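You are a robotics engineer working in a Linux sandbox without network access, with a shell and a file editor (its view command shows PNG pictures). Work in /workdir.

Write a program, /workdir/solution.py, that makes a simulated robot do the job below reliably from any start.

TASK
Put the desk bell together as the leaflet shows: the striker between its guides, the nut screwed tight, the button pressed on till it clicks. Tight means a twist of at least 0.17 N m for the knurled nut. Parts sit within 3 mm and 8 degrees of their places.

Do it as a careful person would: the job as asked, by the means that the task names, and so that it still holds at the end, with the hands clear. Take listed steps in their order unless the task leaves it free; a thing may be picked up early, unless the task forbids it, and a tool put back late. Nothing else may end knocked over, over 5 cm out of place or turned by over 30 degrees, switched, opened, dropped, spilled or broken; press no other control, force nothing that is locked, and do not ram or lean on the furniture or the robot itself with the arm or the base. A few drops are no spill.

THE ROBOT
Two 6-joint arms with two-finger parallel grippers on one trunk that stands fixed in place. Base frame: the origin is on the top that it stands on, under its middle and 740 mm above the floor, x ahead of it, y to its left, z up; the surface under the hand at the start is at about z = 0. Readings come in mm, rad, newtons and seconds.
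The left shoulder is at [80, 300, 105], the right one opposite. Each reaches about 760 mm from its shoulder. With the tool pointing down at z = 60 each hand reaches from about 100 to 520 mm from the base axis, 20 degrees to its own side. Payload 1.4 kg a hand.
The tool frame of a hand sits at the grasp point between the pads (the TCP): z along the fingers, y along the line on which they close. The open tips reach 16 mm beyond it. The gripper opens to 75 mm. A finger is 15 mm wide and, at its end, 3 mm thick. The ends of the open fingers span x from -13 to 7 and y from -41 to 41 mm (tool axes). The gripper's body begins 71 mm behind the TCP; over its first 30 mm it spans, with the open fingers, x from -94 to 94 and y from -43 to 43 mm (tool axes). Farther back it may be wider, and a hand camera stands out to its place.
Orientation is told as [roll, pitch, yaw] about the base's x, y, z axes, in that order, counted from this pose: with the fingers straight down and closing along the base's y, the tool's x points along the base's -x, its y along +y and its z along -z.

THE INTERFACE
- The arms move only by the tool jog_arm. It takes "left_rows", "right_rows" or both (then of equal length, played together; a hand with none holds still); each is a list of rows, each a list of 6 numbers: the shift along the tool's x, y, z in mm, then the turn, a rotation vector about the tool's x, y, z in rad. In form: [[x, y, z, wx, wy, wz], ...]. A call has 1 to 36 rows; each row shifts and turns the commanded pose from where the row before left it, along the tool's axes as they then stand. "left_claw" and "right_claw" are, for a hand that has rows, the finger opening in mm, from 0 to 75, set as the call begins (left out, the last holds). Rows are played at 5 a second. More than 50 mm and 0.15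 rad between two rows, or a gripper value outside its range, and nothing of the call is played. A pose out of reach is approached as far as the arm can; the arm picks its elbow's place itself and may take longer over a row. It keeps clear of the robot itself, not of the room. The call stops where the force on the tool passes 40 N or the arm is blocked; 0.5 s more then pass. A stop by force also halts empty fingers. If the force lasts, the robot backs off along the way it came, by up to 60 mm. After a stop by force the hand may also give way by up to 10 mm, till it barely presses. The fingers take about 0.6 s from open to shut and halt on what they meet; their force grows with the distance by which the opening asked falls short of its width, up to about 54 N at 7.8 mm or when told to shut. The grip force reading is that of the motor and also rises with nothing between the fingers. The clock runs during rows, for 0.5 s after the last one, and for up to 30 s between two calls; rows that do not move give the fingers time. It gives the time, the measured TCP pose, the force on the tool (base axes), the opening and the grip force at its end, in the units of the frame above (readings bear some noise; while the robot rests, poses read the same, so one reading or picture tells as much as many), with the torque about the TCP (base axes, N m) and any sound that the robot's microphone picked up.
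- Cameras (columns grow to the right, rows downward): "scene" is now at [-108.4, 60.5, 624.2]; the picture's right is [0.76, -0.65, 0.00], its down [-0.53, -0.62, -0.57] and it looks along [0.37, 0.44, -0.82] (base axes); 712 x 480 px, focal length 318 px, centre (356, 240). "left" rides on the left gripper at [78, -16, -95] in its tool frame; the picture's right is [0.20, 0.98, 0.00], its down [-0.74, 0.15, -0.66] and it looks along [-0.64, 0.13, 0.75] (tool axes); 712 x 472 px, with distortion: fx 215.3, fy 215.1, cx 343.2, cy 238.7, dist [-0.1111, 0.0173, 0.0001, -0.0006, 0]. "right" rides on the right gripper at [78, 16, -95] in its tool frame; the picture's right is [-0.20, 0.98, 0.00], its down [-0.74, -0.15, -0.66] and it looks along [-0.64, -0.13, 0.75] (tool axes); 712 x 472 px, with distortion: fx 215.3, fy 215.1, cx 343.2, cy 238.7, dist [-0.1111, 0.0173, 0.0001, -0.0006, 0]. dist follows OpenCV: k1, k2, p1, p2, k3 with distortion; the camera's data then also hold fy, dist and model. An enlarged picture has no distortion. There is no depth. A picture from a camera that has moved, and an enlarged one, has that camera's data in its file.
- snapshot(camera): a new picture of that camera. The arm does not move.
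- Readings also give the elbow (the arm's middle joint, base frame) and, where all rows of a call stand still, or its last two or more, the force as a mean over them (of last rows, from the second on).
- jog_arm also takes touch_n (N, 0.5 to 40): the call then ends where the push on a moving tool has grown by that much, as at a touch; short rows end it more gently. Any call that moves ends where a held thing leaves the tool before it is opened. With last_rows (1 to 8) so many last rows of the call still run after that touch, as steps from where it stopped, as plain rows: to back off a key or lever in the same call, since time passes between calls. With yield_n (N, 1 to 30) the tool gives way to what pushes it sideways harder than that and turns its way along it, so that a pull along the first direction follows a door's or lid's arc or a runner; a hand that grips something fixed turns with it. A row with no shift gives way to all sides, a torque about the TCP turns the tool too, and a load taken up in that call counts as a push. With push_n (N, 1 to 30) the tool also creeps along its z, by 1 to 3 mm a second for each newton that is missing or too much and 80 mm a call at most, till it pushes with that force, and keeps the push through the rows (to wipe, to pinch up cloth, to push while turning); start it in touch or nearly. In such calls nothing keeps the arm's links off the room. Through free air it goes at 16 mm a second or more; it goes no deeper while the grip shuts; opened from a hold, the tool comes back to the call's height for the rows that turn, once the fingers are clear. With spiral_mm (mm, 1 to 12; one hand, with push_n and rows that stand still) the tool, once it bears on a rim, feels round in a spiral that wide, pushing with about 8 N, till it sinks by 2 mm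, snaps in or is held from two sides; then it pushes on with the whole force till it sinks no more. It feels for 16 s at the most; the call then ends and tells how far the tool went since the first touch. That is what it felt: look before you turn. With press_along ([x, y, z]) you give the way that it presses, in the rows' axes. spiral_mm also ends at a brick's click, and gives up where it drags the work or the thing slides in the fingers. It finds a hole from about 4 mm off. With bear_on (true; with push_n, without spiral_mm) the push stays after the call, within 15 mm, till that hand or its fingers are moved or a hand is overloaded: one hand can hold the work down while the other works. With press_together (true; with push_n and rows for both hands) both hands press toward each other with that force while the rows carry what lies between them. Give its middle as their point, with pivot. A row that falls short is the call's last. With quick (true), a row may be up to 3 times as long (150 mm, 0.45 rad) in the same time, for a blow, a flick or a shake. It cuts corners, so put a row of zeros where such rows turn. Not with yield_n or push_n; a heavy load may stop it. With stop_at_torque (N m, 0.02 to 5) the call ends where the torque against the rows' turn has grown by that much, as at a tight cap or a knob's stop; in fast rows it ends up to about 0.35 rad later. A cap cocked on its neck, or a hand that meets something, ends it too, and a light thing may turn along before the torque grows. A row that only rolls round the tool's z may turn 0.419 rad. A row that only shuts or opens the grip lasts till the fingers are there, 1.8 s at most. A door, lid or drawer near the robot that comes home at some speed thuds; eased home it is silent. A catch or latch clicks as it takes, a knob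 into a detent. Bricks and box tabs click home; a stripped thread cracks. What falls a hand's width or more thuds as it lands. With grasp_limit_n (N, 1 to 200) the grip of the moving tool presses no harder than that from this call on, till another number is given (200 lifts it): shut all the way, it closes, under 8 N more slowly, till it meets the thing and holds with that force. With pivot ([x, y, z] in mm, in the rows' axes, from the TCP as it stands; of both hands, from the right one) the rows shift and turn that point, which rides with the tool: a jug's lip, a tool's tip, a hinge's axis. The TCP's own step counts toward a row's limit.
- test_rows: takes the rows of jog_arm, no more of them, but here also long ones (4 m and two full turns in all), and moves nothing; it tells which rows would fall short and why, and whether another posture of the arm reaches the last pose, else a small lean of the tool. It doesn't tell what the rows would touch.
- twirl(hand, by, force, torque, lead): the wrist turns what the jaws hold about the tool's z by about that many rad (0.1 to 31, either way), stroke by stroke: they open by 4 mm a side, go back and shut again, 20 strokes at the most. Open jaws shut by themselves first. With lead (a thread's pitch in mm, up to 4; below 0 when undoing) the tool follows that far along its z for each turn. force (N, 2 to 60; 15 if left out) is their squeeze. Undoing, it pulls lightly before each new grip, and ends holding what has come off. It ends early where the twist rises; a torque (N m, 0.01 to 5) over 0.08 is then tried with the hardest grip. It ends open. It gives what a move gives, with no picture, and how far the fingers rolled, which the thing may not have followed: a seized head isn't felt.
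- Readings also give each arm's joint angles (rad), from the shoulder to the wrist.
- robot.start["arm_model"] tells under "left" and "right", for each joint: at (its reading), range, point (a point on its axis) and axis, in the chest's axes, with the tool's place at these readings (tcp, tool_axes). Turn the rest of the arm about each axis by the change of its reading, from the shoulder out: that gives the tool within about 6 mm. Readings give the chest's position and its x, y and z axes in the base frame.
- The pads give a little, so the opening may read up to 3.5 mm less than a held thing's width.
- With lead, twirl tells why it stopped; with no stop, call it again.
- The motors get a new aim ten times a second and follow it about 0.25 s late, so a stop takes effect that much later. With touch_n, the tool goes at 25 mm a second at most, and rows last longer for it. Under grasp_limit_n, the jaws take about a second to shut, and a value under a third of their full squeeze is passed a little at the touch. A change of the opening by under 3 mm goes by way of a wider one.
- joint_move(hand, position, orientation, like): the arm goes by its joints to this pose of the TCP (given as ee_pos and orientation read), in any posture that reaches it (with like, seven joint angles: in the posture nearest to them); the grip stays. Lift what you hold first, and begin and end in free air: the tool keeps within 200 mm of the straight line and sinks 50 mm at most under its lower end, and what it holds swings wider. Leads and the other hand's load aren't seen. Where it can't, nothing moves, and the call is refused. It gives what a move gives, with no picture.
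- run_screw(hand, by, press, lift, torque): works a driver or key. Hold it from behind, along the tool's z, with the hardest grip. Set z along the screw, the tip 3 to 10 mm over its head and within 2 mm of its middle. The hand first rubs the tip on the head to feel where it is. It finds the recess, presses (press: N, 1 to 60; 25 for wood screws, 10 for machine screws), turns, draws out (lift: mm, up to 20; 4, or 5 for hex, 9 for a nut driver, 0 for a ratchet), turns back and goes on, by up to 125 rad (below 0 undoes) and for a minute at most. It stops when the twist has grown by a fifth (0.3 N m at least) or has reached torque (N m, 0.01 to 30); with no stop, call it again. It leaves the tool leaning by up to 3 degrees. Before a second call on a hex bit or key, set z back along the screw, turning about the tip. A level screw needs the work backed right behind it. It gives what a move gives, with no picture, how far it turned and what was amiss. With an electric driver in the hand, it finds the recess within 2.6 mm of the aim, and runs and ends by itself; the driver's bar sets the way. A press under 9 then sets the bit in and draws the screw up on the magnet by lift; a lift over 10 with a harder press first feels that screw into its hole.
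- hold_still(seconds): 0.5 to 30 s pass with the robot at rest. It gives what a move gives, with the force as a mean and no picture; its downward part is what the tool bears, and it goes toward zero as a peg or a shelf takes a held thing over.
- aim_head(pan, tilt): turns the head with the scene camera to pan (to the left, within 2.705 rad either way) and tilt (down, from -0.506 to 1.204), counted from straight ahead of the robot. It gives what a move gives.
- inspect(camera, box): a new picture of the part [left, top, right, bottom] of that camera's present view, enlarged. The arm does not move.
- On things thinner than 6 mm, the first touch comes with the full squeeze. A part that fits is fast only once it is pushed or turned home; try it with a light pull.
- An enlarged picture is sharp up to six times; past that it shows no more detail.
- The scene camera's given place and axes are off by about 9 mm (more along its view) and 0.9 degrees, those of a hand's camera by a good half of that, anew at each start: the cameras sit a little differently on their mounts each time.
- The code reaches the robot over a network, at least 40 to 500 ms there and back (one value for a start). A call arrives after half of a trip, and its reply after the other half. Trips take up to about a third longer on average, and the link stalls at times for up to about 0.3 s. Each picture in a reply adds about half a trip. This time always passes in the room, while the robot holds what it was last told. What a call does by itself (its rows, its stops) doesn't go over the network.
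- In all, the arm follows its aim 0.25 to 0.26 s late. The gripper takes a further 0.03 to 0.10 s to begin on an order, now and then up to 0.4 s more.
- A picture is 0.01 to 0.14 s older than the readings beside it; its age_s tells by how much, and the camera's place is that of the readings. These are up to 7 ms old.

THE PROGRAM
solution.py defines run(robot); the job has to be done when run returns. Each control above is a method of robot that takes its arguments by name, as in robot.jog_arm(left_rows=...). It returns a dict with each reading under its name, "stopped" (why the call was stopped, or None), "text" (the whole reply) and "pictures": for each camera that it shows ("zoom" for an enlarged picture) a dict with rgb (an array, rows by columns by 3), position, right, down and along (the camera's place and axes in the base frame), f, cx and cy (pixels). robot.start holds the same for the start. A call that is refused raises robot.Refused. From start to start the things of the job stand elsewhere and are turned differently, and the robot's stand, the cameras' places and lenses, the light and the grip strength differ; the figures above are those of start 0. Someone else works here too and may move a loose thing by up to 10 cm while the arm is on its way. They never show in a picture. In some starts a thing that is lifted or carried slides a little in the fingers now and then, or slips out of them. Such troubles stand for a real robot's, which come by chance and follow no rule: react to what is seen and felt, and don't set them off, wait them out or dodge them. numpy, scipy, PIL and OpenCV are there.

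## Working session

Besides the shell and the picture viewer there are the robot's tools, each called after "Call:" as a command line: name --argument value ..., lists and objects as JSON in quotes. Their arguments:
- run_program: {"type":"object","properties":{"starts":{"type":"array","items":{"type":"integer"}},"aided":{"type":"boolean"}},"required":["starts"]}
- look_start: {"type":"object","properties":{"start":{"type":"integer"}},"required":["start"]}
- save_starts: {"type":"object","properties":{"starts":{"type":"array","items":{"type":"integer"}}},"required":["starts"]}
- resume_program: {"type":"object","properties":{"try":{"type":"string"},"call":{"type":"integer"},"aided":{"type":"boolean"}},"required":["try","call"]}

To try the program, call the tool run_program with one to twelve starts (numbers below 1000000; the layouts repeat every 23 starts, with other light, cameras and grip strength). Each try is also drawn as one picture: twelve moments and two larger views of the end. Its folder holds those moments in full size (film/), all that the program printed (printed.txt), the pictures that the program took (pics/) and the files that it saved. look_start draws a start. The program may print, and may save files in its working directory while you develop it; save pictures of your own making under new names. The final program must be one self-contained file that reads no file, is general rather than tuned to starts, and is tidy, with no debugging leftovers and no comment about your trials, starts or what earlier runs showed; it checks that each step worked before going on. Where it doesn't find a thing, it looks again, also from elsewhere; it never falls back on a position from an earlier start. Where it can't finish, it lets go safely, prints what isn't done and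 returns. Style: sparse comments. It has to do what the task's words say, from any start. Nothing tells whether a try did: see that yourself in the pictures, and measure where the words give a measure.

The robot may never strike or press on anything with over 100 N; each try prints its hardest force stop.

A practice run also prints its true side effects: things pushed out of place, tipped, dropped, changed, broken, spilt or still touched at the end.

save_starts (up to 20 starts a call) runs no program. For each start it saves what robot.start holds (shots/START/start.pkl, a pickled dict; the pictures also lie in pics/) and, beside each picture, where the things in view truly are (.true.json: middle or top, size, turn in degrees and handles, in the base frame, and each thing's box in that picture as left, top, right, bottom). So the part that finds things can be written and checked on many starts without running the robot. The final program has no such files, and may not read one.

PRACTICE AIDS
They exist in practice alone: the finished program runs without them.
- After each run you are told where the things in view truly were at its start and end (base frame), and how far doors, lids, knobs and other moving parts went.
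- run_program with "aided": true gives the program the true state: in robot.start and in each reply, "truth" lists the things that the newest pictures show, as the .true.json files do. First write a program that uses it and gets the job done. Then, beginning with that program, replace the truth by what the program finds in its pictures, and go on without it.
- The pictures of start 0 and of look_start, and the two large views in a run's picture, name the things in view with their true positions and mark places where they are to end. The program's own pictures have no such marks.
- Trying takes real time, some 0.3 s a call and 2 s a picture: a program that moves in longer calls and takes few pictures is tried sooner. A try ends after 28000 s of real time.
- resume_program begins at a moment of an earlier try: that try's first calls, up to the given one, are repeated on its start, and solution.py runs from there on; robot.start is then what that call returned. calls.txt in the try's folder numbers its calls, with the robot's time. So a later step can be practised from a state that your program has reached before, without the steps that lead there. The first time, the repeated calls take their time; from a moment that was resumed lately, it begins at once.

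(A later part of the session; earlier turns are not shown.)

View /workdir/start0/pics/000_scene.png

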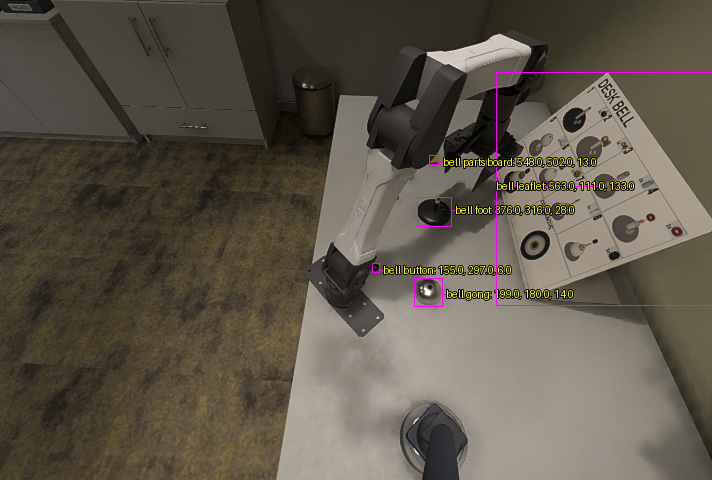

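```bash
cd /workdir && cat summ.py ov.py tab.py tmp/sv.py tmp/d3.py; ls runs | tail -30; cat runs/029_start1/printed.txt | cut -c1-190 | head -150
```

```text
import sys,glob,re
for d in sorted(glob.glob(f'runs/{sys.argv[1]}*'),key=lambda d:(d.split('_')[0],int(d.split('start')[1]))):
    if len(sys.argv)>2 and d.split('start')[1] not in sys.argv[2:]: continue
    print('=====',d)
    for l in open(d+'/printed.txt'):
        l=l.rstrip()
        m=re.search(r'\] (?:held |on bell )?\w+ (0\.\d+)',l)
        if re.search(r'AGAIN|SOUND|LOCATE|FAILED|DONE|lost|foot est| grip |before \[|Error|Traceback|sweep|False \[|seated',l) or (m and float(m.group(1))<0.5): print(l[:170])
import sys,glob,cv2,numpy as np
from view import mont
run=sorted(glob.glob(f"runs/{sys.argv[1]}*"))[0]
ids=[]
for a in sys.argv[2:]:
    if '-' in a: x,y=a.split('-'); ids+=list(range(int(x),int(y)+1))
    else: ids.append(int(a))
fs=[glob.glob(f'{run}/o{i:03d}_*.jpg')[0] for i in ids]
n=len(fs); cols=1 if n==1 else 2 if n<=4 else 3 if n<=9 else 4
mont([cv2.imread(f)[...,::-1] for f in fs],'tmp/ov.png',cols,{1:1.5,2:1,3:0.8,4:0.62}[cols],[f.split('/')[-1] for f in fs])
import json,pickle,glob
import numpy as np
for s in list(range(26))+[46,47]:
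    T={}
    for c in ['scene','left','right']:
        for t in json.load(open(f'shots/{s}/pics/000_{c}.true.json'))['things']: T[t['name']]=t
    st=pickle.load(open(f'shots/{s}/start.pkl','rb'))
    print(s,'L',st['left_ee_pos'],st['left_orientation'],'R',st['right_ee_pos'],st['right_orientation'],'head',st['head pan, tilt'],st['pictures']['scene']['position'],st['pictures']['scene']['f'], st['arm_model']['left']['point'][0], st['arm_model']['right']['point'][0])
    print('    ',' | '.join(f"{n.split()[-1]} {[int(x) for x in t['centre']]} {int(t['yaw'])} t{t['tilt']}" for n,t in T.items()))
    print('    ',' | '.join(f"{n.split()[-1]} {[int(x) for x in t['size']]}" for n,t in T.items()))
from lib import *
def survey(s):
    shots,T,last,st=pickle.load(open(glob.glob(f'/workdir/runs/03[678]_start{s}/survey.pkl')[0],'rb'))
    return shots,T,st
STARTS=[106,111]+list(range(115,138))
def tpose(t,z=0): return upright(np.r_[t['centre'][:2],z],np.radians(t['yaw']))
from sv import *
import sys
NAMES = {'bell foot': FOOT, 'bell striker': STRIKER, 'bell spacer': SPACER, 'fibre washer': WASHER, 'bell gong': GONG, 'knurled nut': NUT, 'bell plunger': PLUNGER, 'bell button': BUTTON}
class Fake:
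    def __init__(s,st): s.start=st
for s in STARTS[int(sys.argv[1])::2]:
    shots,T,st=survey(s); t0=time.time()
    st=pickle.load(open('shots/0/start.pkl','rb'))
    out=f'{s}:'
    for kind in ('scene','hand'):
        sc=Scout(Fake(st)); sc.note=lambda *a: None; sh_={}
        sc.find_leaflet(shots[2]['pic'])
        found=[]
        for sh in shots:
            if sh['kind']==kind:
                v=View(sh['pic'])
                for p in NAMES.values(): found+=list(sc.spot(p,v,sh['C'],sh['grid'],0.7*(40 if kind=='hand' else 80 if s<115 else 70)))
        out+=f'\n   {kind}: '
        for n,p in NAMES.items():
            Wt=tpose(T[n])@upright([-7.5*(p is STRIKER),0,0])
            good=[f[0] for f in found if f[1] is p and np.linalg.norm((f[2]-Wt)[:2,3])<47]
            bad=[(f[0],f[2][:2,3].round()) for f in found if f[1] is p and np.linalg.norm((f[2]-Wt)[:2,3])>=47]
            if not good and kind=='scene': out+=f'no {p.name}; '
            if bad:
                b=max(bad,key=lambda b:b[0]); near=min(NAMES,key=lambda m:np.linalg.norm(np.array(T[m]['centre'][:2])-b[1]))
                out+=f"BAD {p.name} {b[0]:.2f} (good {max(good,default=0):.2f}) {np.linalg.norm(np.array(T[near]['centre'][:2])-b[1]):.0f} from {near}; "
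    print(out.replace('\n   hand: ',' | H ').replace('\n   scene: ',' '),round(time.time()-t0),flush=True)
033_start0
034_start106
034_start111
035_start106
035_start111
036_start106
036_start111
037_start115
037_start116
037_start117
037_start118
037_start119
037_start120
037_start121
037_start122
037_start123
037_start124
037_start125
037_start126
038_start127
038_start128
038_start129
038_start130
038_start131
038_start132
038_start133
038_start134
038_start135
038_start136
038_start137
  14.4 [1] fingers 0.885 [-6.85  1.53 14.83]
  14.4 vote 277 0.40767226 sum 277 0.408 0.107
  14.4 [2] foot 0.670 True [272.05 374.96  -0.01] -82.806 moved [-7.95  1.96 -0.01] sur 0.821 scale 1.000
  18.3 [3] foot 0.093 False [272.05 374.96  -0.01] -82.806 moved [0. 0. 0.] sur 0.821 scale 1.038
  21.3 [4] foot 0.137 False [272.05 374.96  -0.01] -82.806 moved [0. 0. 0.] sur 0.821 scale 1.012
  24.0 [5] foot 0.123 False [272.05 374.96  -0.01] -82.806 moved [0. 0. 0.] sur 0.821 scale 0.978
  28.4 [6] foot 0.125 False [272.05 374.96  -0.01] -82.806 moved [0. 0. 0.] sur 0.821 scale 0.982
  32.3 [7] foot 0.152 False [272.05 374.96  -0.01] -82.806 moved [0. 0. 0.] sur 0.821 scale 0.952
  35.1 [8] foot 0.121 False [272.05 374.96  -0.01] -82.806 moved [0. 0. 0.] sur 0.821 scale 0.960
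  35.1 body [  0.01  -3.02  -7.31  28.24   1.54  -0.62   0.     0.66   1.93   7.1    8.     0.   420.    30.23 100.25  80.65  79.96  29.98   0.    -0.    -0.     0.     0.    -0.    -0.03   
foot est [272.05 374.96  -0.01] -82.80565405850446 true {'name': 'bell foot', 'centre': [333.0, 338.0, 28.0], 'size': [84.0, 84.0, 55.0], 'yaw': -81.0, 'tilt': 0, 'foot_top_z': [0.0, 55.0]}
checkpoint beforestriker after call 49
  52.2 grip striker 0 11.000 [-0.39  0.61  1.43  1.1   1.57  0.66]
  60.1 [9] striker 0.643 True [407.05 407.99   0.  ] 59.402 moved [-8.2   2.49  0.  ] sur 0.042 scale 1.001
  62.0 [10] striker 0.731 True [406.88 407.05   0.  ] 59.379 moved [-0.16 -0.94 -0.  ] sur 2.712 scale 1.002
  63.7 [11] striker 0.755 True [405.88 406.54  -0.  ] 59.339 moved [-1.   -0.51 -0.  ] sur 1.544 scale 0.997
  63.7 miss [-0.18 -0.22 -2.58]
  65.2 miss [1.24 0.85 2.67]
  66.5 miss [0.12 0.85 1.63]
  66.5 [12] striker 0.735 True [406.85 406.24   0.  ] 59.381 moved [ 0.97 -0.3   0.  ] sur 7.422 scale 1.003
  66.5 before [ 0.91 -0.35  1.46]
  69.8 shut 10.000 22.800
  69.8 [13] held striker 0.767 d [-0.2  -0.16  0.5 ] [0.04 0.07 0.21] y -0.288 scale 1.005
  71.5 [14] held striker 0.761 d [-0.14 -0.07  0.23] [-0.02 -0.15 -0.12] y -0.306 scale 1.002
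  79.8 [15] held striker 0.738 d [-0.23  0.    0.46] [ 0.21  0.28 -0.19] y -0.259 scale 1.004
  79.8 [16] foot 0.208 False [272.05 374.96  -0.01] -82.806 moved [0. 0. 0.] sur 7.422 scale 1.023
  79.8 [17] foot 0.214 False [272.05 374.96  -0.01] -82.806 moved [0. 0. 0.] sur 7.422 scale 0.946
  79.8 AGAIN the foot is not where it was
LOCATE {'name': 'bell foot', 'centre': [333.0, 338.0, 28.0], 'size': [84.0, 84.0, 55.0], 'yaw': -81.0, 'tilt': 0, 'foot_top_z': [0.0, 55.0]}
  86.0 [18] held striker 0.805 d [-0.13 -0.05  0.15] [-0.07  0.15  0.13] y -0.277 scale 1.002
  86.0 vote 279 0.23973945 sum 279 0.240 0.107
  86.0 [19] foot 0.756 True [324.76 337.58   0.02] -80.803 moved [-8.24 -0.42  0.02] sur 0.928 scale 1.001
  87.9 [20] held striker 0.761 d [-0.01 -0.02  0.04] [-0.16  0.02 -0.11] y -0.264 scale 1.000
  87.9 vote 279 0.23630945 sum 279 0.476 0.145
  87.9 [21] foot 0.654 True [324.53 337.85   0.05] -80.869 moved [-0.23  0.27  0.03] sur 4.098 scale 1.002
  87.9 aside [1.11 0.22] gap 4.488 lean [0.35 0.13]
  89.5 centred [ 0.25 -0.27]
  89.5 [22] held striker 0.766 d [-0.03  0.    0.06] [-0.09  0.15 -0.04] y -0.254 scale 1.001
  89.5 vote 279 0.23966295 sum 279 0.716 0.190
  89.5 [23] foot 0.731 True [325.42 338.48   0.04] -81.040 moved [ 0.89  0.63 -0.01] sur 10.201 scale 0.999
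  89.5 aside [0.03 0.31] gap 4.050 lean [ 0.32 -0.06]
  91.3 [24] held striker 0.732 d [-0.29 -0.15  0.56] [-0.2  -0.19 -0.6 ] y -0.337 scale 1.006
  91.3 vote 291 0.10936273 sum 279 0.816 0.196
  91.3 [25] foot 0.653 True [324.65 338.91   0.05] -81.063 moved [-0.77  0.43  0.01] sur 3.392 scale 1.001
  91.3 entered [ 0.07 -0.97 -6.16] [-2.6, -0.3, 0.0]
  93.6 [26] held striker 0.731 d [-0.07  0.1  -0.05] [ 0.04 -0.11  0.92] y -0.268 scale 1.000
  93.6 vote 279 0.1760228 sum 279 0.992 0.266
  93.6 [27] foot 0.728 True [324.42 338.46   0.07] -81.122 moved [-0.23 -0.45  0.02] sur 8.758 scale 1.000
  93.6 yaw 0.690 [[ 0.51  0.45 23.15] [18.25  0.66 23.16]]
  95.3 [28] held striker 0.786 d [-0.03  0.02  0.18] [ 0.1  -0.4   0.12] y -0.259 scale 1.001
  95.3 vote 289 0.09148033 sum 279 1.036 0.351
  95.3 [29] foot 0.652 True [324.41 338.45   0.06] -81.225 moved [-0.01 -0.01 -0.01] sur 1.495 scale 0.998
  95.3 seated [ 0.35  0.48 14.98] 13 [0.0, 0.3, 1.6]
  98.8 [30] foot 0.655 True [324.25 338.3    0.06] -81.225 moved [-0.16 -0.15  0.01] sur 1.327 scale 1.000
  98.8 [31] on bell striker 0.714 [-0.04  0.15 13.95] [ 0.01  0.17 13.88] [ 0.2  -0.25  0.27]
checkpoint beforespacer after call 106
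  98.8 grip spacer 0 16.880 [-0.1   0.85  1.    1.29  1.57 -1.71]
 105.0 [32] spacer 0.865 True [520.76 394.55   0.01] 87.750 moved [-9.24  3.55  0.01] sur 0.149 scale 1.002
 106.7 [33] spacer 0.839 True [520.62 394.07   0.01] 87.750 moved [-0.14 -0.48 -0.  ] sur 1.189 scale 0.997
 108.3 [34] spacer 0.841 True [520.35 393.82   0.  ] 87.750 moved [-0.26 -0.25 -0.  ] sur 1.477 scale 0.995
 108.3 miss [ 0.09 -1.42 -1.45]
 111.8 [35] spacer 0.829 True [520.32 393.84   0.  ] 87.750 moved [-0.04  0.02 -0.  ] sur 0.799 scale 0.998
 111.8 before [ 0.15  1.03 -1.17]
 115.3 shut 15.600 17.200
 115.3 [36] held spacer 0.828 d [-0.05 -0.19 -0.1 ] [ 0.2  -0.35 -0.  ] y -0.053 scale 0.999
 117.0 [37] held spacer 0.777 d [-0.02  0.02  0.  ] [0.08 0.   0.  ] y -0.075 scale 1.000
 120.8 [38] held spacer 0.800 d [-0.12 -0.01 -0.15] [ 0.12 -0.28 -0.  ] y -0.053 scale 0.998
 120.8 [39] foot 0.727 True [323.13 337.86  -0.02] -81.225 moved [-1.13 -0.44 -0.09] sur 0.482 scale 0.999
 122.6 [40] held spacer 0.816 d [-0.17 -0.03 -0.2 ] [-0.    0.16  0.  ] y -0.016 scale 0.998
 122.6 [41] foot 0.766 True [324.05 337.68  -0.  ] -81.225 moved [ 0.92 -0.17  0.02] sur 11.795 scale 1.001
 122.6 aside [2.58 0.95] gap 4.552 lean [0.03 0.12]
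 126.2 centred [-0.18  0.25]
 126.2 [42] held spacer 0.813 d [-0.16 -0.03 -0.18] [-0.12  0.08 -0.  ] y 0.008 scale 0.998
 126.2 [43] foot 0.773 True [324.07 337.73  -0.02] -81.225 moved [ 0.02  0.05 -0.02] sur 2.549 scale 0.999
 126.2 aside [-0.38  0.68] gap 4.899 lean [-0.55  0.28]
 128.8 centred [-0.08  0.07]
 128.8 [44] held spacer 0.839 d [-0.1  -0.02 -0.17] [-0.02 -0.01  0.  ] y 0.017 scale 0.998
 128.8 [45] foot 0.771 True [323.94 337.84  -0.02] -81.225 moved [-0.13  0.11 -0.  ] sur 8.530 scale 1.001
 128.8 aside [-0.15  0.41] gap 5.018 lean [-0.59  0.31]
 130.7 [46] held spacer 0.803 d [-0.08  0.   -0.12] [ 0.07 -0.19 -0.  ] y 0.004 scale 0.999
 130.7 [47] foot 0.766 True [324.39 337.26  -0.  ] -81.225 moved [ 0.45 -0.58  0.02] sur 5.526 scale 1.000
 130.7 entered [-0.24 -0.81 -6.97] [-2.7, 0.3, -1.0]
 133.1 [48] held spacer 0.737 d [-0.26  0.03 -0.34] [ 0.38  0.32 -0.  ] y 0.000 scale 0.996
 133.1 [49] foot 0.704 True [324.18 337.53  -0.  ] -81.225 moved [-0.21  0.27 -0.  ] sur 0.773 scale 1.000
 133.1 seated [ 0.34  0.25 17.05] 17 [-0.5, 0.7, 2.1]
 137.2 [50] foot 0.722 True [324.12 337.89  -0.  ] -81.225 moved [-0.06  0.36  0.  ] sur 6.539 scale 1.002
 137.2 [51] on bell spacer 0.768 [-0.03  0.37 17.67] [ 0.25  0.43 17.52] [ 0.19 -0.72  0.  ]
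checkpoint beforewasher after call 138
 137.2 grip washer 0.120 22 [-0.42  0.93  0.84  1.25  1.58  0.07]
 148.4 [52] washer 0.680 True [479.6  493.14  13.99] -152.000 moved [-10.4    2.14  -0.01] sur 0.127 scale 0.998
 150.0 [53] washer 0.714 True [479.71 493.72  14.  ] -152.000 moved [0.11 0.59 0.01] sur 0.929 scale 1.001
 151.7 [54] washer 0.715 True [479.88 493.4   13.99] -152.000 moved [ 0.17 -0.32 -0.01] sur 3.275 scale 1.000
 151.7 miss [-0.8  -0.19 -2.  ]
 153.2 miss [-0.9  -0.24  1.15]
 153.2 [55] washer 0.708 True [479.86 493.4   13.99] -152.000 moved [-0.02 -0.    0.  ] sur 0.062 scale 1.001
 153.2 before [ 0.98 -0.2   1.12]
 156.5 shut 20.500 11.300
 156.5 [56] held washer 0.653 d [ 0.16  0.03 -0.04] [0.42 0.01 0.  ] y -0.026 scale 1.001
 158.2 [57] held washer 0.639 d [-0.06 -0.   -0.06] [0.04 0.05 0.  ] y -0.019 scale 0.999
 165.6 [58] held washer 0.620 d [-0.76 -0.16 -0.68] [0.02 0.17 0.  ] y 0.126 scale 0.991
 165.6 [59] foot 0.788 True [323.97 339.04  -0.04] -81.225 moved [-0.15  1.15 -0.03] sur 0.388 scale 0.999
 167.4 [60] held washer 0.614 d [-0.4  -0.09 -0.44] [ 0.04 -0.03  0.  ] y 0.103 scale 0.995
 167.4 [61] foot 0.792 True [324.08 339.29  -0.03] -81.225 moved [0.11 0.25 0.01] sur 4.571 scale 1.001
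 167.4 aside [-0.07 -0.52] gap 6.087 lean [-0.37  0.01]
 169.1 [62] held washer 0.787 d [-0.15 -0.04 -0.15] [-0.01 -0.11 -0.  ] y 0.081 scale 0.998
 169.1 [63] foot 0.739 True [323.55 339.47  -0.06] -81.225 moved [-0.53  0.17 -0.03] sur 1.439 scale 0.999
 169.1 entered [-0.37 -0.75 -6.71] [-2.0, -1.4, -0.1]
 170.8 [64] held washer 0.821 d [0.33 0.1  0.31] [ 0.02 -0.47 -0.  ] y -0.035 scale 1.004
 170.8 [65] foot 0.687 True [322.96 338.64  -0.04] -81.225 moved [-0.59 -0.83  0.02] sur 4.110 scale 1.000
 170.8 seated [-0.21  0.56 38.61] 39 [4.9, 0.0, -0.2]
 173.6 [66] foot 0.758 True [323.09 338.26  -0.02] -81.225 moved [ 0.13 -0.38  0.02] sur 7.691 scale 0.998
 173.6 [67] on bell washer 0.765 [-0.11  0.56 38.74] [-0.67  0.45 39.48] [-0.17  0.42 -0.  ]
checkpoint beforegong after call 163
 173.6 grip gong 0 58 [ 0.42 -0.01  2.29  0.87  1.57 -0.05]
 180.6 [68] gong 0.383 False [242. 221.   0.] 153.000 moved [0. 0. 0.] sur 7.691 scale 1.032
 180.6 [69] gong 0.488 True [230.73 221.16   0.01] 153.000 moved [-11.27   0.16   0.01] sur 0.060 scale 1.002
 182.4 [70] gong 0.690 True [230.98 220.9    0.04] 153.000 moved [ 0.25 -0.27  0.03] sur 3.007 scale 1.004
 184.1 [71] gong 0.730 True [231.07 220.95   0.07] 153.000 moved [0.1  0.05 0.03] sur 0.682 scale 1.004
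 184.1 miss [-0.19 -1.35 -2.42]
 188.8 miss [-1.68 -0.64 -0.95]
 192.1 miss [-0.6  -0.33 -0.99]
 192.1 [72] gong 0.711 True [231.36 221.03   0.09] 153.000 moved [0.29 0.08 0.02] sur 1.346 scale 1.002
 192.1 before [-0.09  0.18 -0.8 ]
 195.4 shut 57.500 16.200
 195.4 [73] held gong 0.766 d [ 0.23 -0.17  0.24] [ 0.51  0.69 -0.  ] y 0.044 scale 1.003
 197.2 [74] held gong 0.782 d [0.18 0.01 0.1 ] [ 0.02  0.23 -0.  ] y 0.048 scale 1.002
 201.8 [75] held gong 0.772 d [0.18 0.04 0.2 ] [-0.02  0.09  0.  ] y 0.023 scale 1.003
 201.8 [76] foot 0.855 True [322.41 339.12  -0.01] -81.225 moved [-0.68  0.87  0.01] sur 0.880 scale 1.000
 204.4 [77] held gong 0.814 d [0.11 0.03 0.15] [-0.04 -0.04 -0.  ] y 0.024 scale 1.002
 204.4 [78] foot 0.758 True [322.34 339.52  -0.02] -81.225 moved [-0.08  0.39 -0.01] sur 6.216 scale 1.000
 204.4 aside [ 1.2  -0.26] gap 5.388 lean [-0.1  -0.19]
 207.1 centred [0.02 0.04]
 207.1 [79] held gong 0.806 d [ 0.07 -0.01  0.07] [-0.02  0.02  0.  ] y 0.051 scale 1.001
 207.1 [80] foot 0.788 True [322.41 339.62  -0.01] -81.225 moved [0.07 0.1  0.01] sur 4.238 scale 1.000
 207.1 aside [ 0.25 -0.08] gap 5.348 lean [ 0.02 -0.19]
 208.9 [81] held gong 0.851 d [-0.02 -0.08  0.01] [ 0.36 -0.    0.  ] y 0.142 scale 1.000
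 208.9 [82] foot 0.735 True [322.29 339.1    0.02] -81.225 moved [-0.12 -0.51  0.03] sur 16.076 scale 1.000
 208.9 entered [ 0.04 -0.67 -6.88] [-3.0, 1.2, -0.3]
 210.9 [83] held gong 0.811 d [-0.09  0.01 -0.05] [-0.18  0.03  0.  ] y 0.137 scale 0.999
 210.9 [84] foot 0.704 True [322.81 340.04   0.01] -81.225 moved [ 0.52  0.94 -0.01] sur 7.847 scale 1.000
 210.9 seated [ 0.39  0.11 17.39] 17 [3.9, -0.6, 0.7]
 214.3 [85] foot 0.745 True [322.85 339.74   0.04] -81.225 moved [ 0.04 -0.31  0.03] sur 4.370 scale 1.000
 214.3 [86] on bell gong 0.734 [ 0.01 -0.05 17.35] [ 0.01 -0.08 17.41] [-0.06 -0.08  0.  ]
checkpoint beforenut after call 201
 214.3 grip nut 0 25.000 [ 0.26  0.04  2.23  0.87  1.57 -1.4 ]
 217.9 [87] nut 0.771 True [302.21 278.93  -0.01] 85.000 moved [-8.79  0.93 -0.01] sur 0.054 scale 0.998
 220.2 [88] nut 0.793 True [302.11 278.79  -0.01] 85.000 moved [-0.1  -0.14 -0.  ] sur 0.288 scale 0.998
 221.7 [89] nut 0.784 True [301.84 278.54  -0.  ] 85.000 moved [-0.27 -0.25  0.01] sur 3.584 scale 0.998
 221.7 miss [ 0.17 -0.4  -4.3 ]
 223.2 miss [ 1.65 -1.14 -0.68]
```

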